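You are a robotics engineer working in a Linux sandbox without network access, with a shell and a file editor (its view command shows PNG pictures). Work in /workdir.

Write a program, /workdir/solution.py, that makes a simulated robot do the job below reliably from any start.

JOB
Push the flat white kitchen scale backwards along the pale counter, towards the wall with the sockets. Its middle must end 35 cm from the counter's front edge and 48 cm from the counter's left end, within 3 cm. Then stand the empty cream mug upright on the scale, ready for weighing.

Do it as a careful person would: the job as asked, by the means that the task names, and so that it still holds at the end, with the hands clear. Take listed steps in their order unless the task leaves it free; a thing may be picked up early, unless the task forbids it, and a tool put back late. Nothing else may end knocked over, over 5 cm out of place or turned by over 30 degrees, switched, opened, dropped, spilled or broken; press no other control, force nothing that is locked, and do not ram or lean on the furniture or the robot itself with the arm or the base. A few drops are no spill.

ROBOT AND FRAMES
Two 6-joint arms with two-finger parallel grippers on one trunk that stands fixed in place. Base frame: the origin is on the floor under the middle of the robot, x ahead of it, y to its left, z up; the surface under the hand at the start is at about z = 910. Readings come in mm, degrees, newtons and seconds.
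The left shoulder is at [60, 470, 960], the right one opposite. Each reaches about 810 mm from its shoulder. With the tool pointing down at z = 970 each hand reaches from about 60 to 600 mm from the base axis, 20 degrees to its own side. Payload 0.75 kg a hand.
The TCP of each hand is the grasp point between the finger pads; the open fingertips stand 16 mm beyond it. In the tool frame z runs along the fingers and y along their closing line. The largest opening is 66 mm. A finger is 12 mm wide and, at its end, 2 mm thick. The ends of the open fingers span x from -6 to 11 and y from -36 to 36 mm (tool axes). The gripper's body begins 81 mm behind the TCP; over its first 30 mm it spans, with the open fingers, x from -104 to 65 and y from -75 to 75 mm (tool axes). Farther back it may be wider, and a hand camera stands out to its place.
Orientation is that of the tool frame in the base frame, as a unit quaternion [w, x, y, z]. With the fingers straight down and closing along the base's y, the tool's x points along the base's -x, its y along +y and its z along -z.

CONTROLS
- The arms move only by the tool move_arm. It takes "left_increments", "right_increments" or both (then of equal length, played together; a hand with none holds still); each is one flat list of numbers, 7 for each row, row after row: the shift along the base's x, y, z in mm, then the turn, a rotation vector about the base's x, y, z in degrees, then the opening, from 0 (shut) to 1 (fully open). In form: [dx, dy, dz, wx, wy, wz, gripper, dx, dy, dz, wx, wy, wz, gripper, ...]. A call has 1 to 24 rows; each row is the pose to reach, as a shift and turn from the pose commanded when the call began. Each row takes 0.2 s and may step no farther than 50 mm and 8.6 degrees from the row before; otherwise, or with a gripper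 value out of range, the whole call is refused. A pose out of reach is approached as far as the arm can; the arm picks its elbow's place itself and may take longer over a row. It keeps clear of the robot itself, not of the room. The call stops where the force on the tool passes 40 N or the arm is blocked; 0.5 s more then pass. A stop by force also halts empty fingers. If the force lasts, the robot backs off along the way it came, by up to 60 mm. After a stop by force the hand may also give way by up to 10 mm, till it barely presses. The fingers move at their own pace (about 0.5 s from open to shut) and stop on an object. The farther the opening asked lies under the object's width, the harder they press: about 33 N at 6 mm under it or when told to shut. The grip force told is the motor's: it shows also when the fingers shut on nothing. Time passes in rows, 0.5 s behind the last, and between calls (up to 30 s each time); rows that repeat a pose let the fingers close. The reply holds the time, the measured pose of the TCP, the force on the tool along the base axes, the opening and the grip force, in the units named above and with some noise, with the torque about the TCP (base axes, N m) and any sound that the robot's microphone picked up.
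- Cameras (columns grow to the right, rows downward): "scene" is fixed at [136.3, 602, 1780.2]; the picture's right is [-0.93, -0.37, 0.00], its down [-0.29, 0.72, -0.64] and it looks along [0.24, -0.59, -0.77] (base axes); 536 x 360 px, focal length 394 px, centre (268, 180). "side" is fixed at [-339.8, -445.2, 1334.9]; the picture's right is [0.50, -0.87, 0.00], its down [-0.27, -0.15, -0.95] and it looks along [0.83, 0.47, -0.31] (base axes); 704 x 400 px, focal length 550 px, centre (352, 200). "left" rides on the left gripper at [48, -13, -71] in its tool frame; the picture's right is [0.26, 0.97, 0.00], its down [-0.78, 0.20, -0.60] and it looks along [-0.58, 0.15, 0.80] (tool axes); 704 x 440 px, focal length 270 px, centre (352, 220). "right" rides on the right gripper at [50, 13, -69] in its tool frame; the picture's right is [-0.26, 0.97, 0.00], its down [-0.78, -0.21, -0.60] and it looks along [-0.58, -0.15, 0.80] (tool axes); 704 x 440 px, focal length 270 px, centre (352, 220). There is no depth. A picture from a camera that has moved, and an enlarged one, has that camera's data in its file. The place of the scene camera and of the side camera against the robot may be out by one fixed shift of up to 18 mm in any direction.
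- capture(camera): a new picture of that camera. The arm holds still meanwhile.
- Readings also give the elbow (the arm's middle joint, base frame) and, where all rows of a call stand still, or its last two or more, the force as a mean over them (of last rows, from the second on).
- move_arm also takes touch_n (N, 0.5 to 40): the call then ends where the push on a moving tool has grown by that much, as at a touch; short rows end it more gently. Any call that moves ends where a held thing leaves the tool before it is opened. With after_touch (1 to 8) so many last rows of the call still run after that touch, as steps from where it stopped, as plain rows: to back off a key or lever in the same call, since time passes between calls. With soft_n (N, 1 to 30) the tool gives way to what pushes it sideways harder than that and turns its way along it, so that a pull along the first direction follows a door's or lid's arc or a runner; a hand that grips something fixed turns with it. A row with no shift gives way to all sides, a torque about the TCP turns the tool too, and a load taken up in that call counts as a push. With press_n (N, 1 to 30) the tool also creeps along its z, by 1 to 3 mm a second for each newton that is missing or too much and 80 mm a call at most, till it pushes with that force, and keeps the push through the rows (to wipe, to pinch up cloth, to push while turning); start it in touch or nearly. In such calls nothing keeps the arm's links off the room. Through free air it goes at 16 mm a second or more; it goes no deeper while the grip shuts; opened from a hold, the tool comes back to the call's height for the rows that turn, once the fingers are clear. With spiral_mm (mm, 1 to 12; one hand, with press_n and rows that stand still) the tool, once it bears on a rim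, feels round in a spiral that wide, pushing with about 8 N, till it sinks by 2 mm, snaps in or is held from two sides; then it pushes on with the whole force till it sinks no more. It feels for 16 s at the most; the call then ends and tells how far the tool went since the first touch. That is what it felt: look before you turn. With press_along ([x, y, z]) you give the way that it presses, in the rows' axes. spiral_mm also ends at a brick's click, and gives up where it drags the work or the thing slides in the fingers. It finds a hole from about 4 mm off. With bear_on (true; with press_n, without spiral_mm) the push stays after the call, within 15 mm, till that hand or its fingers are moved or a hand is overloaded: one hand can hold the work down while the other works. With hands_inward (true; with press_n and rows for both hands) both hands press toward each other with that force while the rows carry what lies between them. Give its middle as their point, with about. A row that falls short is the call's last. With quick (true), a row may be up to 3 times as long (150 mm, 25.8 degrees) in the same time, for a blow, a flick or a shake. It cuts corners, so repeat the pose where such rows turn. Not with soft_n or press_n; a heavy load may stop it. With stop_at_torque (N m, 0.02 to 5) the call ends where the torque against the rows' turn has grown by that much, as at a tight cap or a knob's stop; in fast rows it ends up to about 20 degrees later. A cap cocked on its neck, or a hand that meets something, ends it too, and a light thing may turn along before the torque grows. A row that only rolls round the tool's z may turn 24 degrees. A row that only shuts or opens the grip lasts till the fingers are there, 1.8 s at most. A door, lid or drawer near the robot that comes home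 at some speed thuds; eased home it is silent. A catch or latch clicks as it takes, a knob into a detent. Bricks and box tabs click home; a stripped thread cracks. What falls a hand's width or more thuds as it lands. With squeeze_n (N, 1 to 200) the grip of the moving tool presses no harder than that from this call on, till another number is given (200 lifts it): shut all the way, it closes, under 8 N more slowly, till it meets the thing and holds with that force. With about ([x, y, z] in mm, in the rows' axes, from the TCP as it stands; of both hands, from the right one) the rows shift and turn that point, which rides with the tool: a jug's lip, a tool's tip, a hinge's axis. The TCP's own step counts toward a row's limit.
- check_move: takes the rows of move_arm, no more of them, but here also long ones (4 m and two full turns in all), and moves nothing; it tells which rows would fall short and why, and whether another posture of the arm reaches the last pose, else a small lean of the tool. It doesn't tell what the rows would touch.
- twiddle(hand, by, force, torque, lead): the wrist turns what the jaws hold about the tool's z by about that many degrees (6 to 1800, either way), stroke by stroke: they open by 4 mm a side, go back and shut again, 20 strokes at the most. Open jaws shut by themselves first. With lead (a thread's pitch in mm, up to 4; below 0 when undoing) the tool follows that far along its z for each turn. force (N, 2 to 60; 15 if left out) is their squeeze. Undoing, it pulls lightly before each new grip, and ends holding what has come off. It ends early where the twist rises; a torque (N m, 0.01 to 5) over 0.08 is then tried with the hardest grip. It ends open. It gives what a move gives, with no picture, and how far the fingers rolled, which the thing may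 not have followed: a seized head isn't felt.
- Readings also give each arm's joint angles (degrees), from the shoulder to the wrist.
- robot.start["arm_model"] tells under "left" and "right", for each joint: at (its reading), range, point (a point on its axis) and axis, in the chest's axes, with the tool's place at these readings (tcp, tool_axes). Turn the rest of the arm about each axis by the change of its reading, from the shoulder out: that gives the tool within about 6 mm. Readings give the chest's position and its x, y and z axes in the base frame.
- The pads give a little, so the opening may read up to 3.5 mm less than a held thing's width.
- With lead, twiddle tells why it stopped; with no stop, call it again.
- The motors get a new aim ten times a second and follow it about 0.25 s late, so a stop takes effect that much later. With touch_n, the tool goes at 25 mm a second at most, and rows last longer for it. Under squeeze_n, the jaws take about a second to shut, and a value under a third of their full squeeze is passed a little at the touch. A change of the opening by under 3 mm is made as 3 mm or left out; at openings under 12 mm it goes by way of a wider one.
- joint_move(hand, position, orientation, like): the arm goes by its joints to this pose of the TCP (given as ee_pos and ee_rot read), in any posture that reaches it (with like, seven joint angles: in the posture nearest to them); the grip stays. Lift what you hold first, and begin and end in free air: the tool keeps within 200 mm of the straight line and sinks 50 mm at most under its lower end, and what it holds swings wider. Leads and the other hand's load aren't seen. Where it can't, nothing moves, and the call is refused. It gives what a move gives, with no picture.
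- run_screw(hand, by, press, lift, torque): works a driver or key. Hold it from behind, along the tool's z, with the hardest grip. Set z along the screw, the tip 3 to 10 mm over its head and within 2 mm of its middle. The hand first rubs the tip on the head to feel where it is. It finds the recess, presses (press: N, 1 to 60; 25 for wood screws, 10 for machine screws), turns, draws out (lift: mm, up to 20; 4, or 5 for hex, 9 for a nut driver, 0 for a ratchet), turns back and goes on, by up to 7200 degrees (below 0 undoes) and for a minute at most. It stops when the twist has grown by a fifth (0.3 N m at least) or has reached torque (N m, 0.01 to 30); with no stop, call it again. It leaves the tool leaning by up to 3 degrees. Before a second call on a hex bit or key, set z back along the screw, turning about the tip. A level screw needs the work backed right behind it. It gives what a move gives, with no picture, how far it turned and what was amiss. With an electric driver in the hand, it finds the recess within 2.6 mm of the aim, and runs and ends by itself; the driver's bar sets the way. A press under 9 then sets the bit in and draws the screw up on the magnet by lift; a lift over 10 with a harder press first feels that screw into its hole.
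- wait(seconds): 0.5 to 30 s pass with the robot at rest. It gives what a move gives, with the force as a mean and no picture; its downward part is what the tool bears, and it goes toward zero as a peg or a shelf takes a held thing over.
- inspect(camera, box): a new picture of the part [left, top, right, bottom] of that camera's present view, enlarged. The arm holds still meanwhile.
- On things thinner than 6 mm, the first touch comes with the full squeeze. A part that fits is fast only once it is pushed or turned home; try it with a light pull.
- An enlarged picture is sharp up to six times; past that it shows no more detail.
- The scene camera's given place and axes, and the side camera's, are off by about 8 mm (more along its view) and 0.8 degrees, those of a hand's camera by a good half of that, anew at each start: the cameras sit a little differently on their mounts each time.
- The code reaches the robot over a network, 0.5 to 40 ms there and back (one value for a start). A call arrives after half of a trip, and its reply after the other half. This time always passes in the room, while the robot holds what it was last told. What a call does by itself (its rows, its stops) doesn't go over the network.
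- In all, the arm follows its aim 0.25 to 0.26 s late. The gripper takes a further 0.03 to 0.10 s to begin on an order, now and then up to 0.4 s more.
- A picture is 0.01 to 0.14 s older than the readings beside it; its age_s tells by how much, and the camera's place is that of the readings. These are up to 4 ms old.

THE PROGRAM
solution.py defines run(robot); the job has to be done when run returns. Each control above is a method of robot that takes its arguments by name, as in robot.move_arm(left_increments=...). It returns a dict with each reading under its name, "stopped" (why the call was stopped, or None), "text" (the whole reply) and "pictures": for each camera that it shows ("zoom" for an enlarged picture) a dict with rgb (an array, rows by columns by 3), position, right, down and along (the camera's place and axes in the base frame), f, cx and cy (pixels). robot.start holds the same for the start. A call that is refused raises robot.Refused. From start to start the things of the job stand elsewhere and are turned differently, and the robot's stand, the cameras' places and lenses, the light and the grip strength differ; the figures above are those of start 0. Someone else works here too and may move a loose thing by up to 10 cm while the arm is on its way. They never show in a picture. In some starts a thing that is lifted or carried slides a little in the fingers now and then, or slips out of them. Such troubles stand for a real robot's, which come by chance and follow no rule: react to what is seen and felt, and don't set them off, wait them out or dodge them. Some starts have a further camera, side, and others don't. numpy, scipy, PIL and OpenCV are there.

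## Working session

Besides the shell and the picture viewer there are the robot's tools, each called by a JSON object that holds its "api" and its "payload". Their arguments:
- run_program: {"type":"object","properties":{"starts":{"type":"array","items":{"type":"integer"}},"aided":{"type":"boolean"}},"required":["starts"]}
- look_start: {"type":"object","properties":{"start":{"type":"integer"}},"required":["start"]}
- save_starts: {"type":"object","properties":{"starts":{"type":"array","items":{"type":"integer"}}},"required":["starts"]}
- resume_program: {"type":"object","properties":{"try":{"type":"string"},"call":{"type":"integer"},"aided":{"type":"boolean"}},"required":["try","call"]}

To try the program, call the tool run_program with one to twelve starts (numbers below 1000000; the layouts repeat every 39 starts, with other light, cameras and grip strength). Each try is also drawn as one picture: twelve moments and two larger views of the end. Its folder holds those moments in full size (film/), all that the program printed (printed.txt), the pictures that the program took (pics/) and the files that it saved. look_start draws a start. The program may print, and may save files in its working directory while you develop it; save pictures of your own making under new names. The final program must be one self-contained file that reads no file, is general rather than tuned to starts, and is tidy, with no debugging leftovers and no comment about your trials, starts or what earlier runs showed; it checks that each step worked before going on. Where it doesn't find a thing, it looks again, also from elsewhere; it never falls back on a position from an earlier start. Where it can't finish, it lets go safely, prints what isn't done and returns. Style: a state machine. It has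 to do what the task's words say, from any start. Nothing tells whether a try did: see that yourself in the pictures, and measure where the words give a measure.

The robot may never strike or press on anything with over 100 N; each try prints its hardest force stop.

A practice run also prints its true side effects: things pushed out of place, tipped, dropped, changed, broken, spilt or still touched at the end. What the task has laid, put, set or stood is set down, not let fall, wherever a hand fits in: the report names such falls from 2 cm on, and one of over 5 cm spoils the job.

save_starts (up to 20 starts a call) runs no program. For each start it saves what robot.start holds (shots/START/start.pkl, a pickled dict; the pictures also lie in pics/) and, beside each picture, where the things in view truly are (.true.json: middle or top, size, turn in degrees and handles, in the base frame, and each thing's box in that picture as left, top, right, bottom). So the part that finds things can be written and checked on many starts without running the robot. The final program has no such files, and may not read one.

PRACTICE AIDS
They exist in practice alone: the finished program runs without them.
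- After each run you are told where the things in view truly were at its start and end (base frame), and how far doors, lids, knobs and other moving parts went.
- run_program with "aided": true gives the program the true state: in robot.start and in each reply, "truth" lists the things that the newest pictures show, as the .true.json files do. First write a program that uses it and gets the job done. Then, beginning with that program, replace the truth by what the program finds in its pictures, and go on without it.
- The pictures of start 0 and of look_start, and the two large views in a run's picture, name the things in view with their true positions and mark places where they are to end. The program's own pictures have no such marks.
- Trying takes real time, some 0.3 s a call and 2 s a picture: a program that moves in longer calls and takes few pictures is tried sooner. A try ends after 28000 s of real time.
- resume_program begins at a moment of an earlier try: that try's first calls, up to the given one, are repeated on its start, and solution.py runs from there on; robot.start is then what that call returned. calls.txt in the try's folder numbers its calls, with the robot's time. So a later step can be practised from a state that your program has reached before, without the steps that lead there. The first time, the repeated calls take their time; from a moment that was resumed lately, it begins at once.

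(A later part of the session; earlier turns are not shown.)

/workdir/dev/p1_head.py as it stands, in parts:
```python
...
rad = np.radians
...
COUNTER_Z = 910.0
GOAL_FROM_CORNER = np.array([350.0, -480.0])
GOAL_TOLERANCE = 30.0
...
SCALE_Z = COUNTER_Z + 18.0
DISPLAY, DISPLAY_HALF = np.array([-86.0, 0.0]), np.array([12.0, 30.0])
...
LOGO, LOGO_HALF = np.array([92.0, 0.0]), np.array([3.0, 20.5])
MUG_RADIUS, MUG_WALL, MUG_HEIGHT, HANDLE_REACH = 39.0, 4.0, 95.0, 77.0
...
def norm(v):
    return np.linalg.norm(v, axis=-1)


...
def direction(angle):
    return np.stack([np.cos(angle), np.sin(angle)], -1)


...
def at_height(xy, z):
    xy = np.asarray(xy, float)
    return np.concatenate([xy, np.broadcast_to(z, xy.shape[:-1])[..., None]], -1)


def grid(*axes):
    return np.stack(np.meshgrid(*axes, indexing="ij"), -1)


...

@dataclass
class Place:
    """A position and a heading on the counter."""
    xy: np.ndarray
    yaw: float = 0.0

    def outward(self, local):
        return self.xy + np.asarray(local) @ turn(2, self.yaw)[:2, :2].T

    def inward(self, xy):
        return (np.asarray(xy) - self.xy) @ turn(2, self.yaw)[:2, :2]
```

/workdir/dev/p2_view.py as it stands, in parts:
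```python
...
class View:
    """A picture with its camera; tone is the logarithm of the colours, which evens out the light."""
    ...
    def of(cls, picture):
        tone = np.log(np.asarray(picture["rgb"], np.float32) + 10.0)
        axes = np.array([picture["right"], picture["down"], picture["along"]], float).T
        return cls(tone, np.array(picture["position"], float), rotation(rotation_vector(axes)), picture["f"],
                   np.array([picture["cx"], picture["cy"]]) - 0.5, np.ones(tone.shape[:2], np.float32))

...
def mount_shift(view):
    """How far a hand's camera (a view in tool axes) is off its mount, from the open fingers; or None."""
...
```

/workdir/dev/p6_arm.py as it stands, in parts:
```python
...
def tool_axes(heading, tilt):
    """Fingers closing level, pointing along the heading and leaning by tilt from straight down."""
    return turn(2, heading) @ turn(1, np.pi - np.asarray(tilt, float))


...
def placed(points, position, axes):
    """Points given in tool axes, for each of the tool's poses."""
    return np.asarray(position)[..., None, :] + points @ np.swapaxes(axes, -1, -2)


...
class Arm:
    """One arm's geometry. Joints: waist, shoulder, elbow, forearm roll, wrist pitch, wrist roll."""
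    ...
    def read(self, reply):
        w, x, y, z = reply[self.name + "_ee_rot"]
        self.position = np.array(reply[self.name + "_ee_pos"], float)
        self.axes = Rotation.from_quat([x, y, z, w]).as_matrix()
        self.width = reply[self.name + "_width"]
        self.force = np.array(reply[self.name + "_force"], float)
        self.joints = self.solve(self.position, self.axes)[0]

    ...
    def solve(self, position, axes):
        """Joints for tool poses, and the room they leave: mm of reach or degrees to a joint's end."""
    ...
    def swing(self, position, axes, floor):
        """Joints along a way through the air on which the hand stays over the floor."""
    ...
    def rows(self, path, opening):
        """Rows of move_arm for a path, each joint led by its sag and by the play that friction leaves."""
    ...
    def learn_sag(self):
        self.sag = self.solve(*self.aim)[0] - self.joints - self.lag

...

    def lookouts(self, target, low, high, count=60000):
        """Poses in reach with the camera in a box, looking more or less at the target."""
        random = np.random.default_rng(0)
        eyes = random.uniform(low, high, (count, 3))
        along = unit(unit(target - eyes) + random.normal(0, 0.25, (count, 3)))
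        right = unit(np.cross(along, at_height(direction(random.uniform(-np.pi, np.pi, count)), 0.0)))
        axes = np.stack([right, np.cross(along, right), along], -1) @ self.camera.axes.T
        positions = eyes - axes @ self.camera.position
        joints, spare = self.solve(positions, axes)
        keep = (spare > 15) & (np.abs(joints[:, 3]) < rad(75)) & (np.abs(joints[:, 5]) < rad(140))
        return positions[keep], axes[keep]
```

```bash
cd /workdir; python3 - <<'E'
import json,glob,numpy as np,pickle
for s in range(20):
    T={}
    for f in glob.glob(f'shots/{s}/pics/*.true.json'):
        for t in json.load(open(f))['things']:
            T[(t['name'],tuple(t.get('centre',t.get('top'))))]=t
    g=lambda n:[t for k,t in T.items() if k[0]==n]
    top=g('tea counter worktop')[0]['top']; goal=np.array([630,top[1]+270]); sc=np.array(g('kitchen scale')[0]['centre'][:2])
    m=sorted(g('mug'),key=lambda t:t['centre'][1]); ax=[np.array(t['centre'][:2])-19*np.array([np.cos(np.radians(t['yaw'])),np.sin(np.radians(t['yaw']))]) for t in m]
    st=pickle.load(open(f'shots/{s}/start.pkl','rb'))
    d=goal-sc
    print(s,goal,'push',d,int(np.degrees(np.arctan2(d[1],d[0]))),'mug',np.round(ax[0]),'rel',np.round(ax[0]-sc),m[0]['yaw'],'blue',np.round(ax[-1]),'L',np.round(st['left_ee_pos']),'R',np.round(st['right_ee_pos']))
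E
```

```text
0 [ 630. -180.] push [146.  73.] 26 mug [342. -44.] rel [-142.  209.] -89.0 blue [491. 199.] L [ 396.  469. 1128.] R [ 358. -326. 1132.]
1 [ 630. -130.] push [ 187. -104.] -29 mug [415. 134.] rel [-28. 160.] -165.0 blue [500. 249.] L [ 265.  120. 1135.] R [ 310. -170. 1104.]
2 [ 630. -130.] push [214. -70.] -18 mug [413. 138.] rel [ -3. 198.] -21.0 blue [481. 249.] L [ 272.  103. 1104.] R [ 268. -112. 1103.]
3 [ 630. -130.] push [232.  60.] 14 mug [303.  32.] rel [-95. 222.] -24.0 blue [430. 214.] L [ 396.  470. 1100.] R [ 391. -346. 1104.]
4 [ 630. -130.] push [168.  10.] 3 mug [357. 142.] rel [-105.  282.] -138.0 blue [383. 249.] L [ 284.   63. 1103.] R [ 340. -244. 1104.]
5 [ 630. -130.] push [260.  35.] 7 mug [324.  61.] rel [-46. 226.] 7.0 blue [430. 166.] L [ 287.   47. 1102.] R [ 296. -194. 1105.]
6 [ 630. -130.] push [179.  71.] 21 mug [331. -35.] rel [-120.  166.] -8.0 blue [430. 135.] L [ 397.  471. 1102.] R [ 313. -278. 1105.]
7 [ 630. -130.] push [205. 100.] 26 mug [330.  79.] rel [-95. 309.] -69.0 blue [356. 249.] L [ 397.  471. 1125.] R [ 375. -370. 1130.]
8 [ 630. -130.] push [260. -51.] -11 mug [490. 122.] rel [120. 201.] 148.0 blue [430. 277.] L [ 281.   73. 1104.] R [ 264. -121. 1103.]
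9 [ 630. -180.] push [222.  52.] 13 mug [415.  30.] rel [  7. 262.] 31.0 blue [369. 199.] L [ 288.   43. 1102.] R [ 358. -367. 1134.]
10 [ 630. -130.] push [238.  -6.] -1 mug [454. 120.] rel [ 62. 244.] -121.0 blue [375. 249.] L [ 281.   73. 1103.] R [ 310. -171. 1104.]
11 [ 630. -130.] push [163. -23.] -8 mug [338.  82.] rel [-129.  189.] 166.0 blue [509. 249.] L [ 284.   63. 1103.] R [ 300. -189. 1142.]
12 [ 630. -180.] push [267.  90.] 18 mug [354. -40.] rel [ -9. 230.] -163.0 blue [382. 199.] L [ 300.  470. 1148.] R [ 291. -334. 1151.]
13 [ 630. -130.] push [191. -63.] -18 mug [456.  95.] rel [ 17. 162.] -165.0 blue [521. 249.] L [ 275.   90. 1104.] R [ 309. -174. 1104.]
14 [630.  70.] push [264.  41.] 8 mug [362. 203.] rel [ -4. 174.] -180.0 blue [430. 351.] L [ 296.  196. 1104.] R [ 279.  -77. 1103.]
15 [ 630. -180.] push [208. 110.] 27 mug [373.  24.] rel [-49. 314.] -33.0 blue [394. 199.] L [ 396.  469. 1101.] R [ 387. -343. 1105.]
16 [ 630. -180.] push [211.  59.] 15 mug [407. -69.] rel [-12. 170.] 149.0 blue [407. -69.] L [ 300.  470. 1146.] R [ 282. -310. 1149.]
17 [630.  70.] push [71. 23.] 17 mug [302. 230.] rel [-257.  184.] -30.0 blue [478. 449.] L [ 319.  271. 1105.] R [ 281.  -72. 1103.]
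18 [ 630. -130.] push [260.  68.] 14 mug [309.  23.] rel [-61. 221.] 69.0 blue [430. 137.] L [ 289.   34. 1103.] R [ 282. -215. 1129.]
19 [ 630. -180.] push [213. 133.] 31 mug [340. -14.] rel [-77. 299.] 12.0 blue [430. 121.] L [ 300.  470. 1142.] R [ 339. -362. 1144.]
```

```bash
cd /workdir; cat > dev/p7_plan.py <<'E'


# ---------------------------------------------------------------- planning

@dataclass
class Room:
    """What the hands have to keep clear of. The back of the counter, where the appliances stand,
    counts as taken but for a lane to the scale's goal."""
    goal: np.ndarray = None
    mugs: tuple = ()

    def clearance(self, points):
        """For each set of points, the least distance of them from the mugs and the back of the counter."""
        x, y, z = np.moveaxis(points, -1, 0)
        back, lane = (FRONT_STRIP, -np.inf) if self.goal is None else (self.goal[0] - 80, 170 - np.abs(y - self.goal[1]))
        return np.minimum(np.maximum(back - x, lane).min(-1), self.mug_clearance(points))

    def mug_clearance(self, points):
        least = np.full(points.shape[:-2], 1e3)
        for mug in self.mugs:
            least = np.minimum(least, mug.distance(points).min(-1))
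        return least

    def hides(self, eyes, points):
        """Whether a mug stands between each eye and each point."""
        hidden = np.zeros((len(eyes), len(points)), bool)
        for mug in self.mugs:
            rays = eyes[:, None] - points
            level = rays[..., :2] * np.clip((mug.rim - points[:, 2]) / rays[..., 2], 0, 1)[..., None]
            nearest = np.clip(((mug.xy - points[:, :2]) * level).sum(-1) / (norm(level) ** 2 + 1e-6), 0, 1)
            hidden |= norm(points[:, :2] + nearest[..., None] * level - mug.xy) < MUG_RADIUS + 6
        return hidden


def choose_lookout(arm, room, poses, needed, wanted, tried, cost):
    """The best of these poses for a picture that shows the needed points, and of the wanted ones many.

    cost(eyes, axes) tells what else speaks against a pose; places near those tried before are shunned."""
    positions, axes = poses
    eyes = positions + axes @ arm.camera.position
    margins = np.minimum(arm.margins(positions, axes, needed), 25) * ~room.hides(eyes, needed)
    seen = (arm.margins(positions, axes, wanted) > 10) & ~room.hides(eyes, wanted)
    costs = (cost(eyes, axes) + (25 - margins.min(1)) / 12 + (25 - margins.mean(1)) / 4 - 2 * seen.mean(1)
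             + 0.15 * np.abs(arm.solve(positions, axes)[0] - arm.joints).sum(1))
    for eye in tried:
        costs += 4 * (norm(eyes - eye) < 0.3 * (eye[2] - COUNTER_Z))
    for k in np.argsort(costs)[:2000]:
        hull = placed(arm.hull(), positions[k], axes[k])
        if room.clearance(hull) > 20 and hull[:, 2].min() > SCALE_Z + 25:
            return positions[k], axes[k]
    return None


def scale_marks(scale):
    corners = grid([-98.0, -74.0], [-66.0, 32.0]).reshape(-1, 2)
    return at_height(scale.outward(np.concatenate([corners, [DISPLAY, LOGO + [0, 21], LOGO - [0, 21]]])), SCALE_Z)


def survey_pose(arm, room, scale, corner, tried):
    """A pose high up, about midway between the scale and the counter's left end, that shows them both."""
    if corner is None:
        needed = scale_marks(scale)
        wanted = at_height(grid([COUNTER_FRONT, COUNTER_FRONT + 100], scale.xy[1] + np.arange(280, 700, 50)), COUNTER_Z).reshape(-1, 3)
        middle = scale.xy[1] + 240
    else:
        needed = np.concatenate([scale_marks(scale), at_height(corner + [[0, 0], [80, 0], [0, -120]], COUNTER_Z)])
        wanted = at_height(corner + [[0, -200], [0, -280], [0, -360], [0, -440], [130, 0], [180, 0]], COUNTER_Z)
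        middle = (scale.xy[1] + corner[1]) / 2
    poses = arm.lookouts(np.concatenate([needed, wanted]).mean(0), [COUNTER_FRONT + 40, middle - 130, 1180], [460, middle + 160, 1420])
    return choose_lookout(arm, room, poses, needed, wanted, tried,
                          lambda eyes, _: np.abs(eyes[:, 1] - middle) / 150 - (eyes[:, 2] - 1300) / 100)


def mug_pose(arm, room, xy, rim, tried):
    """A pose for a look down into a mug, with its handle in sight wherever that is."""
    ring = direction(np.arange(10) * np.pi / 5)
    needed, wanted = at_height(xy + 55 * ring, rim), at_height(xy + 90 * ring, rim - 30)
    poses = arm.lookouts(at_height(xy, rim), [*(xy - 170), rim + 130], [*(xy + 170), rim + 300])
    return choose_lookout(arm, replace(room), poses, needed, wanted, tried, lambda eyes, _: norm(eyes[:, :2] - xy) / 80)
E
python3 - <<'E'
s=open('/workdir/dev/p1_head.py').read()
s=s.replace("GOAL_FROM_CORNER =","COUNTER_FRONT, FRONT_STRIP = 280.0, 540.0\nGOAL_FROM_CORNER =")
s+='''

@dataclass
class Mug(Place):
    """A standing mug: its axis, the bearing of its handle (None if unknown) and its rim's height."""
    rim: float = COUNTER_Z + MUG_HEIGHT

    def distance(self, points):
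        above = points[..., 2] - self.rim
        body = np.hypot(np.maximum(norm(points[..., :2] - self.xy) - MUG_RADIUS, 0), np.maximum(above, 0))
        return np.minimum(body, self.handle_distance(points))

    def handle_distance(self, points):
        if self.yaw is None:
            level = norm(points[..., :2] - self.xy) - HANDLE_REACH
        else:
            local = self.inward(points[..., :2])
            level = np.hypot(local[..., 0] - np.clip(local[..., 0], MUG_RADIUS, HANDLE_REACH - 6), local[..., 1]) - 6
        return np.hypot(np.maximum(level, 0), np.maximum(points[..., 2] - self.rim + 8, 0))
'''
open('/workdir/dev/p1_head.py','w').write(s)
s=open('/workdir/dev/p7_plan.py').read()
s=s.replace("hidden |= norm(points[:, :2] + nearest[..., None] * level - mug.xy) < MUG_RADIUS + 6","hidden |= (norm(points[:, :2] + nearest[..., None] * level - mug.xy) < MUG_RADIUS + 6) & (points[:, 2] < mug.rim - 35)").replace("replace(room)","room")
open('/workdir/dev/p7_plan.py','w').write(s)
E
cat > dev/harness.py <<'E'


# ======== development only
import pickle, traceback, time
np.set_printoptions(precision=1,suppress=True,linewidth=200)
def note_truth(truth,r):
    T=r.get('truth') or []
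    m=sorted([t for t in T if t['name']=='mug'],key=lambda t:t['centre'][1])
    for t in T: truth[t['name']]=t
    if len(m)==2 and 'blue' not in truth: truth['blue']=m[1]
    if 'blue' in truth and m:
        d=[norm(np.array(t['centre'])-truth['blue']['centre']) for t in m]
        for t,e in zip(m,d):
            truth['blue' if (e==min(d) and (len(m)==2 or e<15)) else 'cream']=t
    elif m: truth['cream']=m[0]
def true_mug(t): return Mug(np.array(t['centre'][:2])-19*direction(rad(t['yaw'])),rad(t['yaw']),t['centre'][2]+47.5)
def true_scale(T): return Place(np.array(T['kitchen scale']['centre'][:2]),rad(T['kitchen scale']['yaw']+90))
def true_corner(T): return np.array([280,T['tea counter worktop']['top'][1]+750])
class Spy:
    def __init__(s,robot): s._r=robot; s.start=robot.start; s.Refused=robot.Refused; s.log=[('start',{},robot.start)]; s.truth={}; note_truth(s.truth,robot.start)
    def __getattr__(s,n):
        f=getattr(s._r,n)
        def g(**k):
            r=f(**k); s.log.append((n,k,r)); note_truth(s.truth,r); return r
        return g
    def mark(s,tag,**k): s.log.append(('mark',dict(tag=tag,**k),{}))
    def save(s): pickle.dump(s.log,open('log.pkl','wb'))
E
cat > dev/exp4.py <<'E'
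def run(robot):
    robot=Spy(robot)
    try: exp(robot)
    finally: robot.save()
def exp(robot):
    arms={n:Arm(n,robot.start) for n in('left','right')}
    for a in arms.values(): a.mount_shift=mount_shift(a.camera)
    def move(a,path):
        path=list(path)+[path[-1]]
        while path:
            part,path=path[:20],path[20:]
            r=robot.move_arm(**{a.name+'_increments':a.rows(part,a.opening)})
            for b in arms.values(): b.read(r)
            if r['stopped']:
                a.aim=a.position,a.axes; print('STOP',r['stopped'][:60]); return r
        a.learn_sag()
    def park(a): move(a,a.swing(np.array([270,a.side*480,1130.]),tool_axes(0,rad(10)),1050))
    T=robot.truth; L,R=arms['left'],arms['right']
    S=true_scale(T); C=true_corner(T); M=true_mug(T['cream']); room=Room(None,(M,))
    park(R)
    def look(pose,tag):
        move(L,L.swing(*pose,1050)); robot.mark(tag,arm='left'); v=View.of(robot.capture(camera='left')['pictures']['left']); return v
    look(survey_pose(L,Room(),S,None,[]),'survey')
    e=[L.position+L.axes@L.camera.position]
    for i in range(2):
        v=look(survey_pose(L,room,S,C,e),'survey'); e.append(v.position)
    look(mug_pose(L,room,M.xy,M.rim,[]),'mug')
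E
cat dev/p1_head.py dev/p2_view.py dev/p6_arm.py dev/p7_plan.py dev/harness.py dev/exp4.py > solution.py
cat > dev/t8.py <<'E'
exec(''.join(open(f).read() for f in ['dev/p1_head.py','dev/p2_view.py','dev/p6_arm.py','dev/p7_plan.py','dev/harness.py']))
import json,glob
for s in (0,7,14,17):
    st=pickle.load(open(f'shots/{s}/start.pkl','rb')); T={}
    for f in glob.glob(f'shots/{s}/pics/*.true.json'): note_truth(T,{'truth':json.load(open(f))['things']})
    L=Arm('left',st); S=true_scale(T); C=true_corner(T); M=true_mug(T['cream']); room=Room(None,(M,))
    for f in (lambda:survey_pose(L,Room(),S,None,[]),lambda:survey_pose(L,room,S,C,[]),lambda:survey_pose(L,room,Place(C+[350,-480]),C,[]),lambda:mug_pose(L,room,M.xy,M.rim,[])):
        t=time.time(); P,A=f(); print(s,P+A@L.camera.position,np.degrees(L.solve(P,A)[0]),L.margins(P[None],A[None],scale_marks(S)).min(),round(time.time()-t,1))
E
python3 dev/t8.py
```

```text
0 [ 320.2  134.5 1391.8] [ -43.5    1.4   51.8  -18.7   80.  -131.5] 41.840958 0.1
0 [ 337.9  139.6 1362.8] [ -35.8    4.4   55.   -37.    84.3 -116.2] 46.168312 0.1
0 [ 357.   142.1 1375.3] [ -35.3   12.2   37.9  -33.4   97.1 -131.7] 5.282344 0.1
0 [ 327.9  -28.3 1219.1] [ -51.9   22.    60.8  -43.2   61.4 -111.7] 0.0 0.1
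7 [ 322.4  105.8 1394.8] [ -45.     8.1   42.7  -23.4   83.2 -134.9] 54.684483 0.1
7 [ 337.9  176.1 1362.8] [ -30.3    0.5   60.1  -41.5   88.2 -114.4] 38.468605 0.1
7 [ 325.1  151.8 1389.9] [ -37.8    6.1   42.8  -29.3   96.  -130.8] 14.474218 0.1
7 [ 330.7   83.7 1256.4] [ -46.4    1.8   77.2  -27.3   65.9 -131. ] 0.0 0.1
14 [ 365.6  294.7 1404.7] [ -20.4   -4.7   49.3  -12.3   98.3 -127.6] 36.051258 0.1
14 [ 330.4  279.6 1415.2] [ -22.7   -5.3   46.8  -20.   105.3 -133. ] 49.689877 0.1
14 [ 326.7  305.4 1404.4] [ -10.4   -6.5   54.   -38.5  106.1 -110. ] 53.86801 0.1
14 [ 357.8  189.1 1219.1] [-25.3   6.4  79.7 -46.6  95.2 -82.2] 0.0 0.1
17 [ 364.9  292.  1415. ] [ -18.9   -4.8   49.4  -21.3   97.5 -138.5] 44.676117 0.1
17 [ 330.4  288.6 1415.2] [ -21.3   -9.8   54.4  -18.    95.9 -125.8] 45.840027 0.1
17 [ 357.   316.  1413.8] [  -8.2   -3.3   48.9  -37.6  104.1 -118.4] 55.05953 0.1
17 [ 291.   233.1 1302.2] [-27.9  -2.2  65.6 -28.8 113.  -84.5] 0.0 0.2
```

```bash
cd /workdir; sed -i 's/count=60000/count=250000/; s/< rad(140))/< rad(160))/' dev/p6_arm.py; sed -i 's/(eyes\[:, 2\] - 1300) \/ 100/np.minimum(eyes[:, 2] - 1330, 0) \/ 100/' dev/p7_plan.py; python3 dev/t8.py | head -8; cat dev/p1_head.py dev/p2_view.py dev/p6_arm.py dev/p7_plan.py dev/harness.py dev/exp4.py > solution.py
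```

```text
0 [ 334.3   44.6 1340.6] [-68.   18.4  39.9  35.7  83.5 159.8] 28.437946 0.3
0 [ 328.6   97.  1355.1] [ -43.     9.2   48.3  -31.4   86.4 -131.2] 32.022343 0.3
0 [ 324.6   64.5 1356.9] [ -50.1   14.6   37.9  -16.8   87.4 -139.3] 20.741405 0.4
0 [ 328.7  -21.2 1249.8] [ -57.    17.9   57.3  -16.4   61.7 -145.5] 30.201876 0.4
7 [ 330.1  129.2 1375.6] [ -48.2    1.4   53.1   -6.7   81.2 -151.6] 24.97922 0.3
7 [ 323.8   91.6 1375.3] [ -50.6    9.5   41.4  -13.2   87.4 -156.5] 29.963125 0.3
7 [ 330.1  111.  1349.9] [ -42.1    8.    49.   -27.    89.1 -126.6] 5.162969 0.4
7 [ 329.1   68.8 1244.9] [-41.7  25.3  44.1 -42.2 105.7 -95.1] 0.0 0.6
```

{"api": "run_program", "payload": {"starts": [2,4,7,8,12,15,17,19], "aided": true}}

```text
start 2: the program ran to its end; ended at 18 s after 10 calls; force stops 0; side effects: none; picture: runs/008_start2/film.png
truly, at the start (base frame, mm): kitchen scale middle [416.0, -60.0, 919.0], turned -90.0 degrees; tea counter worktop top [579.0, -400.0, 910.0], turned -90.0 degrees; mug middle [431.0, 131.0, 957.0], turned -21.0 degrees; kitchen scale tare button middle [330.0, -115.0, 929.0], slid to -0.0 (shut 0.0, open 2.0); mug middle [481.0, 268.0, 957.0], turned 90.0 degrees; kettle switch middle [573.0, 133.0, 948.0], turned to 0.0 degrees (shut 0.0, open 14.0); teaspoon middle [370.0, -450.0, 917.0], turned 90.0 degrees; kettle lid middle [671.0, 185.0, 1125.0], turned to -0.0 degrees (shut 0.0, open 82.0); top tea counter drawer middle [516.0, 38.0, 787.0], slid to 0.0 (shut 0.0, open 475.0); kettle middle [670.0, 157.0, 1024.0], turned -90.0 degrees; kettle base middle [670.0, 188.0, 921.0], turned -90.0 degrees
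truly, at the end (base frame, mm): kitchen scale middle [416.0, -60.0, 919.0], turned -90.0 degrees; tea counter worktop top [579.0, -400.0, 910.0], turned -90.0 degrees; mug middle [431.0, 131.0, 957.0], turned -21.0 degrees; teaspoon middle [370.0, -450.0, 917.0], turned 90.0 degrees; dial middle [380.0, -620.0, 958.0], turned to 0.0 degrees (shut 0.0, open 355.0); kitchen timer middle [380.0, -620.0, 927.0], turned -90.0 degrees; kettle lid middle [671.0, 185.0, 1125.0], turned to -0.0 degrees (shut 0.0, open 82.0); mug middle [481.0, 268.0, 957.0], turned 90.0 degrees; kettle switch middle [573.0, 133.0, 948.0], turned to 0.0 degrees (shut 0.0, open 14.0); electric cooking pot heat dial middle [553.0, -460.0, 962.0], turned to 210.0 degrees (shut 210.0, open 0.0); kettle middle [670.0, 157.0, 1024.0], turned -90.0 degrees; kitchen scale tare button middle [330.0, -115.0, 929.0], slid to -0.0 (shut 0.0, open 2.0); kettle base middle [670.0, 188.0, 921.0], turned -90.0 degrees; electric cooking pot lid middle [683.0, -460.0, 1125.0], turned -90.0 degrees; top tea counter drawer middle [516.0, 38.0, 787.0], slid to 0.0 (shut 0.0, open 475.0); electric cooking pot middle [683.0, -460.0, 1005.0], turned -90.0 degrees
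truly, parts that move: kitchen scale tare button slides from 0 (shut) to 2 (open) mm: -0 at the start, -0 to -0 on the way, -0 at the end; kettle switch turns from 0 (shut) to 14 (open) degrees: 0 at the start, 0 to 0 on the way, 0 at the end; kettle lid turns from 0 (shut) to 82 (open) degrees: -0 at the start, -0 to -0 on the way, -0 at the end; top tea counter drawer slides from 0 (shut) to 475 (open) mm: 0 at the start, 0 to 0 on the way, 0 at the end; dial turns from 0 (shut) to 355 (open) degrees: 0 at the start, 0 to 0 on the way, 0 at the end; electric cooking pot heat dial turns from 210 (shut) to 0 (open) degrees: 210 at the start, 210 to 210 on the way, 210 at the end

start 4: the program ran to its end; ended at 16 s after 10 calls; force stops 0; side effects: none; picture: runs/008_start4/film.png
truly, at the start (base frame, mm): kitchen scale middle [462.0, -140.0, 919.0], turned -90.0 degrees; tea counter worktop top [579.0, -400.0, 910.0], turned -90.0 degrees; mug middle [343.0, 129.0, 957.0], turned -138.0 degrees; kitchen scale tare button middle [376.0, -195.0, 929.0], slid to -0.0 (shut 0.0, open 2.0); teaspoon middle [370.0, -450.0, 917.0], turned 90.0 degrees; mug middle [383.0, 268.0, 957.0], turned 90.0 degrees; electric cooking pot heat dial middle [553.0, -460.0, 962.0], turned to 210.0 degrees (shut 210.0, open 0.0); kettle switch middle [573.0, 133.0, 948.0], turned to 0.0 degrees (shut 0.0, open 14.0); top tea counter drawer middle [516.0, 38.0, 787.0], slid to 0.0 (shut 0.0, open 475.0); dial middle [380.0, -620.0, 958.0], turned to 0.0 degrees (shut 0.0, open 355.0); electric cooking pot lid middle [683.0, -460.0, 1125.0], turned -90.0 degrees; kettle lid middle [671.0, 185.0, 1125.0], turned to -0.0 degrees (shut 0.0, open 82.0);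 kitchen timer middle [380.0, -620.0, 927.0], turned -90.0 degrees; kettle middle [670.0, 157.0, 1024.0], turned -90.0 degrees; electric cooking pot middle [683.0, -460.0, 1005.0], turned -90.0 degrees; kettle base middle [670.0, 188.0, 921.0], turned -90.0 degrees
truly, at the end (base frame, mm): kitchen scale middle [462.0, -140.0, 919.0], turned -90.0 degrees; tea counter worktop top [579.0, -400.0, 910.0], turned -90.0 degrees; mug middle [343.0, 129.0, 957.0], turned -138.0 degrees; teaspoon middle [370.0, -450.0, 917.0], turned 90.0 degrees; dial middle [380.0, -620.0, 958.0], turned to 0.0 degrees (shut 0.0, open 355.0); kitchen timer middle [380.0, -620.0, 927.0], turned -90.0 degrees; mug middle [383.0, 268.0, 957.0], turned 90.0 degrees; electric cooking pot heat dial middle [553.0, -460.0, 962.0], turned to 210.0 degrees (shut 210.0, open 0.0); kettle lid middle [671.0, 185.0, 1125.0], turned to -0.0 degrees (shut 0.0, open 82.0); kettle switch middle [573.0, 133.0, 948.0], turned to 0.0 degrees (shut 0.0, open 14.0); kitchen scale tare button middle [376.0, -195.0, 929.0], slid to -0.0 (shut 0.0, open 2.0); kettle middle [670.0, 157.0, 1024.0], turned -90.0 degrees; electric cooking pot lid middle [683.0, -460.0, 1125.0], turned -90.0 degrees; kettle base middle [670.0, 188.0, 921.0], turned -90.0 degrees; electric cooking pot middle [683.0, -460.0, 1005.0], turned -90.0 degrees
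truly, parts that move: kitchen scale tare button slides from 0 (shut) to 2 (open) mm: -0 at the start, -0 to -0 on the way, -0 at the end; electric cooking pot heat dial turns from 210 (shut) to 0 (open) degrees: 210 at the start, 210 to 210 on the way, 210 at the end; kettle switch turns from 0 (shut) to 14 (open) degrees: 0 at the start, 0 to 0 on the way, 0 at the end; top tea counter drawer slides from 0 (shut) to 475 (open) mm: 0 at the start, 0 to 0 on the way, 0 at the end; dial turns from 0 (shut) to 355 (open) degrees: 0 at the start, 0 to 0 on the way, 0 at the end; kettle lid turns from 0 (shut) to 82 (open) degrees: -0 at the start, -0 to -0 on the way, -0 at the end

start 7: the program ran to its end; ended at 16 s after 10 calls; force stops 0; side effects: none; picture: runs/008_start7/film.png
truly, at the start (base frame, mm): kitchen scale middle [425.0, -230.0, 919.0], turned -90.0 degrees; tea counter worktop top [579.0, -400.0, 910.0], turned -90.0 degrees; mug middle [337.0, 61.0, 957.0], turned -69.0 degrees; kitchen scale tare button middle [339.0, -285.0, 929.0], slid to -0.0 (shut 0.0, open 2.0); teaspoon middle [370.0, -450.0, 917.0], turned 90.0 degrees; electric cooking pot heat dial middle [553.0, -460.0, 962.0], turned to 210.0 degrees (shut 210.0, open 0.0); mug middle [356.0, 268.0, 957.0], turned 90.0 degrees; dial middle [380.0, -620.0, 958.0], turned to 0.0 degrees (shut 0.0, open 355.0); electric cooking pot lid middle [683.0, -460.0, 1125.0], turned -90.0 degrees; kitchen timer middle [380.0, -620.0, 927.0], turned -90.0 degrees; electric cooking pot middle [683.0, -460.0, 1005.0], turned -90.0 degrees; kettle lid middle [671.0, 185.0, 1125.0], turned to -0.0 degrees (shut 0.0, open 82.0); kettle switch middle [573.0, 133.0,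 948.0], turned to 0.0 degrees (shut 0.0, open 14.0); kettle middle [670.0, 157.0, 1024.0], turned -90.0 degrees; kettle base middle [670.0, 188.0, 921.0], turned -90.0 degrees
truly, at the end (base frame, mm): kitchen scale middle [425.0, -230.0, 919.0], turned -90.0 degrees; tea counter worktop top [579.0, -400.0, 910.0], turned -90.0 degrees; mug middle [337.0, 61.0, 957.0], turned -69.0 degrees; teaspoon middle [370.0, -450.0, 917.0], turned 90.0 degrees; dial middle [380.0, -620.0, 958.0], turned to 0.0 degrees (shut 0.0, open 355.0); kitchen timer middle [380.0, -620.0, 927.0], turned -90.0 degrees; kitchen scale tare button middle [339.0, -285.0, 929.0], slid to -0.0 (shut 0.0, open 2.0); electric cooking pot heat dial middle [553.0, -460.0, 962.0], turned to 210.0 degrees (shut 210.0, open 0.0); mug middle [356.0, 268.0, 957.0], turned 90.0 degrees; kettle switch middle [573.0, 133.0, 948.0], turned to 0.0 degrees (shut 0.0, open 14.0); kettle lid middle [671.0, 185.0, 1125.0], turned to -0.0 degrees (shut 0.0, open 82.0); electric cooking pot lid middle [683.0, -460.0, 1125.0], turned -90.0 degrees; kettle middle [670.0, 157.0, 1024.0], turned -90.0 degrees; electric cooking pot middle [683.0, -460.0, 1005.0], turned -90.0 degrees
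truly, parts that move: kitchen scale tare button slides from 0 (shut) to 2 (open) mm: -0 at the start, -0 to -0 on the way, -0 at the end; electric cooking pot heat dial turns from 210 (shut) to 0 (open) degrees: 210 at the start, 210 to 210 on the way, 210 at the end; dial turns from 0 (shut) to 355 (open) degrees: 0 at the start, 0 to 0 on the way, 0 at the end; kettle lid turns from 0 (shut) to 82 (open) degrees: -0 at the start, -0 to -0 on the way, -0 at the end; kettle switch turns from 0 (shut) to 14 (open) degrees: 0 at the start, 0 to 0 on the way, 0 at the end

start 8: the program ran to its end; ended at 15 s after 9 calls; force stops 0; side effects: none; picture: runs/008_start8/film.png
truly, at the start (base frame, mm): kitchen scale middle [370.0, -79.0, 919.0], turned -90.0 degrees; tea counter worktop top [579.0, -400.0, 910.0], turned -90.0 degrees; mug middle [474.0, 132.0, 957.0], turned 148.0 degrees; kitchen scale tare button middle [284.0, -134.0, 929.0], slid to -0.0 (shut 0.0, open 2.0); mug middle [430.0, 296.0, 957.0], turned 90.0 degrees; kettle switch middle [573.0, 133.0, 948.0], turned to 0.0 degrees (shut 0.0, open 14.0); teaspoon middle [370.0, -450.0, 917.0], turned 90.0 degrees; top tea counter drawer middle [516.0, 38.0, 787.0], slid to 0.0 (shut 0.0, open 475.0); kettle lid middle [671.0, 185.0, 1125.0], turned to -0.0 degrees (shut 0.0, open 82.0); kettle middle [670.0, 157.0, 1024.0], turned -90.0 degrees; kettle base middle [670.0, 188.0, 921.0], turned -90.0 degrees
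truly, at the end (base frame, mm): kitchen scale middle [370.0, -79.0, 919.0], turned -90.0 degrees; tea counter worktop top [579.0, -400.0, 910.0], turned -90.0 degrees; mug middle [474.0, 132.0, 957.0], turned 148.0 degrees; kettle lid middle [671.0, 185.0, 1125.0], turned to -0.0 degrees (shut 0.0, open 82.0); teaspoon middle [370.0, -450.0, 917.0], turned 90.0 degrees; dial middle [380.0, -620.0, 958.0], turned to 0.0 degrees (shut 0.0, open 355.0); kettle switch middle [573.0, 133.0, 948.0], turned to 0.0 degrees (shut 0.0, open 14.0); kitchen timer middle [380.0, -620.0, 927.0], turned -90.0 degrees; kettle middle [670.0, 157.0, 1024.0], turned -90.0 degrees; mug middle [430.0, 296.0, 957.0], turned 90.0 degrees; electric cooking pot heat dial middle [553.0, -460.0, 962.0], turned to 210.0 degrees (shut 210.0, open 0.0); kettle base middle [670.0, 188.0, 921.0], turned -90.0 degrees; kitchen scale tare button middle [284.0, -134.0, 929.0], slid to -0.0 (shut 0.0, open 2.0); top tea counter drawer middle [516.0, 38.0, 787.0], slid to 0.0 (shut 0.0, open 475.0); electric cooking pot lid middle [683.0, -460.0, 1125.0], turned -90.0 degrees; electric cooking pot middle [683.0, -460.0, 1005.0], turned -90.0 degrees
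truly, parts that move: kitchen scale tare button slides from 0 (shut) to 2 (open) mm: -0 at the start, -0 to -0 on the way, -0 at the end; kettle switch turns from 0 (shut) to 14 (open) degrees: 0 at the start, 0 to 0 on the way, 0 at the end; top tea counter drawer slides from 0 (shut) to 475 (open) mm: 0 at the start, 0 to 0 on the way, 0 at the end; kettle lid turns from 0 (shut) to 82 (open) degrees: -0 at the start, -0 to -0 on the way, -0 at the end; dial turns from 0 (shut) to 355 (open) degrees: 0 at the start, 0 to 0 on the way, 0 at the end; electric cooking pot heat dial turns from 210 (shut) to 0 (open) degrees: 210 at the start, 210 to 210 on the way, 210 at the end

start 12: the program ran to its end; ended at 15 s after 10 calls; force stops 0; side effects: none; picture: runs/008_start12/film.png
truly, at the start (base frame, mm): kitchen scale middle [363.0, -270.0, 919.0], turned -90.0 degrees; tea counter worktop top [579.0, -450.0, 910.0], turned -90.0 degrees; mug middle [336.0, -46.0, 957.0], turned -163.0 degrees; kitchen scale tare button middle [277.0, -325.0, 929.0], slid to -0.0 (shut 0.0, open 2.0); teaspoon middle [370.0, -500.0, 917.0], turned 90.0 degrees; mug middle [382.0, 218.0, 957.0], turned 90.0 degrees; electric cooking pot heat dial middle [553.0, -510.0, 962.0], turned to 210.0 degrees (shut 210.0, open 0.0); dial middle [380.0, -670.0, 958.0], turned to 0.0 degrees (shut 0.0, open 355.0); kitchen timer middle [380.0, -670.0, 927.0], turned -90.0 degrees; electric cooking pot lid middle [683.0, -510.0, 1125.0], turned -90.0 degrees
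truly, at the end (base frame, mm): kitchen scale middle [363.0, -270.0, 919.0], turned -90.0 degrees; tea counter worktop top [579.0, -450.0, 910.0], turned -90.0 degrees; mug middle [336.0, -46.0, 957.0], turned -163.0 degrees; teaspoon middle [370.0, -500.0, 917.0], turned 90.0 degrees; kitchen scale tare button middle [277.0, -325.0, 929.0], slid to -0.0 (shut 0.0, open 2.0); dial middle [380.0, -670.0, 958.0], turned to 0.0 degrees (shut 0.0, open 355.0); kitchen timer middle [380.0, -670.0, 927.0], turned -90.0 degrees; electric cooking pot heat dial middle [553.0, -510.0, 962.0], turned to 210.0 degrees (shut 210.0, open 0.0); mug middle [382.0, 218.0, 957.0], turned 90.0 degrees; kettle switch middle [573.0, 83.0, 948.0], turned to 0.0 degrees (shut 0.0, open 14.0); kettle lid middle [670.0, 135.0, 1125.0], turned to -0.0 degrees (shut 0.0, open 82.0); electric cooking pot lid middle [683.0, -510.0, 1125.0], turned -90.0 degrees; kettle middle [670.0, 107.0, 1024.0], turned -90.0 degrees; electric cooking pot middle [683.0, -510.0, 1005.0], turned -90.0 degrees
truly, parts that move: kitchen scale tare button slides from 0 (shut) to 2 (open) mm: -0 at the start, -0 to -0 on the way, -0 at the end; electric cooking pot heat dial turns from 210 (shut) to 0 (open) degrees: 210 at the start, 210 to 210 on the way, 210 at the end; dial turns from 0 (shut) to 355 (open) degrees: 0 at the start, 0 to 0 on the way, 0 at the end; kettle lid turns from 0 (shut) to 82 (open) degrees: -0 at the start, -0 to -0 on the way, -0 at the end; kettle switch turns from 0 (shut) to 14 (open) degrees: 0 at the start, 0 to 0 on the way, 0 at the end

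start 15: the program ran to its end; ended at 15 s after 10 calls; force stops 0; side effects: none; picture: runs/008_start15/film.png
truly, at the start (base frame, mm): kitchen scale middle [422.0, -290.0, 919.0], turned -90.0 degrees; tea counter worktop top [579.0, -450.0, 910.0], turned -90.0 degrees; mug middle [389.0, 14.0, 957.0], turned -33.0 degrees; kitchen scale tare button middle [336.0, -345.0, 929.0], slid to -0.0 (shut 0.0, open 2.0); teaspoon middle [370.0, -500.0, 917.0], turned 90.0 degrees; electric cooking pot heat dial middle [553.0, -510.0, 962.0], turned to 210.0 degrees (shut 210.0, open 0.0); mug middle [394.0, 218.0, 957.0], turned 90.0 degrees; electric cooking pot lid middle [683.0, -510.0, 1125.0], turned -90.0 degrees; dial middle [380.0, -670.0, 958.0], turned to 0.0 degrees (shut 0.0, open 355.0); electric cooking pot middle [683.0, -510.0, 1005.0], turned -90.0 degrees; kitchen timer middle [380.0, -670.0, 927.0], turned -90.0 degrees; kettle lid middle [671.0, 135.0, 1125.0], turned to -0.0 degrees (shut 0.0, open 82.0)
truly, at the end (base frame, mm): kitchen scale middle [422.0, -290.0, 919.0], turned -90.0 degrees; tea counter worktop top [579.0, -450.0, 910.0], turned -90.0 degrees; mug middle [389.0, 14.0, 957.0], turned -33.0 degrees; teaspoon middle [370.0, -500.0, 917.0], turned 90.0 degrees; kitchen scale tare button middle [336.0, -345.0, 929.0], slid to -0.0 (shut 0.0, open 2.0); dial middle [380.0, -670.0, 958.0], turned to 0.0 degrees (shut 0.0, open 355.0); kitchen timer middle [380.0, -670.0, 927.0], turned -90.0 degrees; mug middle [394.0, 218.0, 957.0], turned 90.0 degrees; electric cooking pot heat dial middle [553.0, -510.0, 962.0], turned to 210.0 degrees (shut 210.0, open 0.0); kettle lid middle [671.0, 135.0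, 1125.0], turned to -0.0 degrees (shut 0.0, open 82.0); kettle switch middle [573.0, 83.0, 948.0], turned to 0.0 degrees (shut 0.0, open 14.0); kettle middle [670.0, 107.0, 1024.0], turned -90.0 degrees; electric cooking pot lid middle [683.0, -510.0, 1125.0], turned -90.0 degrees; electric cooking pot middle [683.0, -510.0, 1005.0], turned -90.0 degrees; kettle base middle [670.0, 138.0, 921.0], turned -90.0 degrees
truly, parts that move: kitchen scale tare button slides from 0 (shut) to 2 (open) mm: -0 at the start, -0 to -0 on the way, -0 at the end; electric cooking pot heat dial turns from 210 (shut) to 0 (open) degrees: 210 at the start, 210 to 210 on the way, 210 at the end; dial turns from 0 (shut) to 355 (open) degrees: 0 at the start, 0 to 0 on the way, 0 at the end; kettle lid turns from 0 (shut) to 82 (open) degrees: -0 at the start, -0 to -0 on the way, -0 at the end; kettle switch turns from 0 (shut) to 14 (open) degrees: 0 at the start, 0 to 0 on the way, 0 at the end

start 17: the program ran to its end; ended at 19 s after 10 calls; force stops 0; side effects: none; picture: runs/008_start17/film.png
truly, at the start (base frame, mm): kitchen scale middle [559.0, 47.0, 919.0], turned -90.0 degrees; tea counter worktop top [579.0, -200.0, 910.0], turned -90.0 degrees; mug middle [318.0, 221.0, 957.0], turned -30.0 degrees; teaspoon middle [370.0, -250.0, 917.0], turned 90.0 degrees; kitchen scale tare button middle [473.0, -8.0, 929.0], slid to -0.0 (shut 0.0, open 2.0); mug middle [478.0, 468.0, 957.0], turned 90.0 degrees; kettle switch middle [573.0, 333.0, 948.0], turned to 0.0 degrees (shut 0.0, open 14.0); electric cooking pot heat dial middle [553.0, -260.0, 962.0], turned to 210.0 degrees (shut 210.0, open 0.0); kettle lid middle [671.0, 385.0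, 1125.0], turned to -0.0 degrees (shut 0.0, open 82.0); top tea counter drawer middle [516.0, 238.0, 787.0], slid to 0.0 (shut 0.0, open 475.0); kettle middle [670.0, 357.0, 1024.0], turned -90.0 degrees; dial middle [380.0, -420.0, 958.0], turned to 0.0 degrees (shut 0.0, open 355.0); kitchen timer middle [380.0, -420.0, 927.0], turned -90.0 degrees; kettle base middle [670.0, 388.0, 921.0], turned -90.0 degrees; electric cooking pot lid middle [683.0, -260.0, 1125.0], turned -90.0 degrees
truly, at the end (base frame, mm): kitchen scale middle [559.0, 47.0, 919.0], turned -90.0 degrees; tea counter worktop top [579.0, -200.0, 910.0], turned -90.0 degrees; mug middle [318.0, 221.0, 957.0], turned -30.0 degrees; dial middle [380.0, -420.0, 958.0], turned to 0.0 degrees (shut 0.0, open 355.0); kitchen timer middle [380.0, -420.0, 927.0], turned -90.0 degrees; mug middle [478.0, 468.0, 957.0], turned 90.0 degrees; kettle switch middle [573.0, 333.0, 948.0], turned to 0.0 degrees (shut 0.0, open 14.0); teaspoon middle [370.0, -250.0, 917.0], turned 90.0 degrees; induction plate heat dial middle [429.0, -760.0, 947.0], turned to 210.0 degrees (shut 210.0, open 0.0); kettle lid middle [671.0, 385.0, 1125.0], turned to -0.0 degrees (shut 0.0, open 82.0); kitchen scale tare button middle [473.0, -8.0, 929.0], slid to -0.0 (shut 0.0, open 2.0); electric cooking pot heat dial middle [553.0, -260.0, 962.0], turned to 210.0 degrees (shut 210.0, open 0.0); kettle middle [670.0, 357.0, 1024.0], turned -90.0 degrees; induction plate middle [605.0, -680.0, 942.0], turned -90.0 degrees; kettle base middle [670.0, 388.0, 921.0], turned -90.0 degrees
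truly, parts that move: kitchen scale tare button slides from 0 (shut) to 2 (open) mm: -0 at the start, -0 to -0 on the way, -0 at the end; kettle switch turns from 0 (shut) to 14 (open) degrees: 0 at the start, 0 to 0 on the way, 0 at the end; electric cooking pot heat dial turns from 210 (shut) to 0 (open) degrees: 210 at the start, 210 to 210 on the way, 210 at the end; kettle lid turns from 0 (shut) to 82 (open) degrees: -0 at the start, -0 to -0 on the way, -0 at the end; top tea counter drawer slides from 0 (shut) to 475 (open) mm: 0 at the start, 0 to 0 on the way, 0 at the end; dial turns from 0 (shut) to 355 (open) degrees: 0 at the start, 0 to 0 on the way, 0 at the end; induction plate heat dial turns from 210 (shut) to 0 (open) degrees: 210 at the start, 210 to 210 on the way, 210 at the end

start 19: the program ran to its end; ended at 15 s after 10 calls; force stops 0; side effects: none; picture: runs/008_start19/film.png
truly, at the start (base frame, mm): kitchen scale middle [417.0, -313.0, 919.0], turned -90.0 degrees; tea counter worktop top [579.0, -450.0, 910.0], turned -90.0 degrees; mug middle [359.0, -10.0, 957.0], turned 12.0 degrees; kitchen scale tare button middle [331.0, -368.0, 929.0], slid to -0.0 (shut 0.0, open 2.0); teaspoon middle [370.0, -500.0, 917.0], turned 90.0 degrees; electric cooking pot heat dial middle [553.0, -510.0, 962.0], turned to 210.0 degrees (shut 210.0, open 0.0); dial middle [380.0, -670.0, 958.0], turned to 0.0 degrees (shut 0.0, open 355.0); electric cooking pot lid middle [683.0, -510.0, 1125.0], turned -90.0 degrees; kitchen timer middle [380.0, -670.0, 927.0], turned -90.0 degrees; electric cooking pot middle [683.0, -510.0, 1005.0], turned -90.0 degrees; mug middle [430.0, 140.0, 957.0], turned 90.0 degrees
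truly, at the end (base frame, mm): kitchen scale middle [417.0, -313.0, 919.0], turned -90.0 degrees; tea counter worktop top [579.0, -450.0, 910.0], turned -90.0 degrees; mug middle [359.0, -10.0, 957.0], turned 12.0 degrees; kitchen scale tare button middle [331.0, -368.0, 929.0], slid to -0.0 (shut 0.0, open 2.0); teaspoon middle [370.0, -500.0, 917.0], turned 90.0 degrees; dial middle [380.0, -670.0, 958.0], turned to 0.0 degrees (shut 0.0, open 355.0); kitchen timer middle [380.0, -670.0, 927.0], turned -90.0 degrees; mug middle [430.0, 140.0, 957.0], turned 90.0 degrees; electric cooking pot heat dial middle [553.0, -510.0, 962.0], turned to 210.0 degrees (shut 210.0, open 0.0); kettle switch middle [573.0, 83.0, 948.0], turned to 0.0 degrees (shut 0.0, open 14.0); kettle lid middle [670.0, 135.0, 1125.0], turned to -0.0 degrees (shut 0.0, open 82.0); electric cooking pot lid middle [683.0, -510.0, 1125.0], turned -90.0 degrees; kettle middle [670.0, 107.0, 1024.0], turned -90.0 degrees; electric cooking pot middle [683.0, -510.0, 1005.0], turned -90.0 degrees
truly, parts that move: kitchen scale tare button slides from 0 (shut) to 2 (open) mm: -0 at the start, -0 to -0 on the way, -0 at the end; electric cooking pot heat dial turns from 210 (shut) to 0 (open) degrees: 210 at the start, 210 to 210 on the way, 210 at the end; dial turns from 0 (shut) to 355 (open) degrees: 0 at the start, 0 to 0 on the way, 0 at the end; kettle lid turns from 0 (shut) to 82 (open) degrees: -0 at the start, -0 to -0 on the way, -0 at the end; kettle switch turns from 0 (shut) to 14 (open) degrees: 0 at the start, 0 to 0 on the way, 0 at the end
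```

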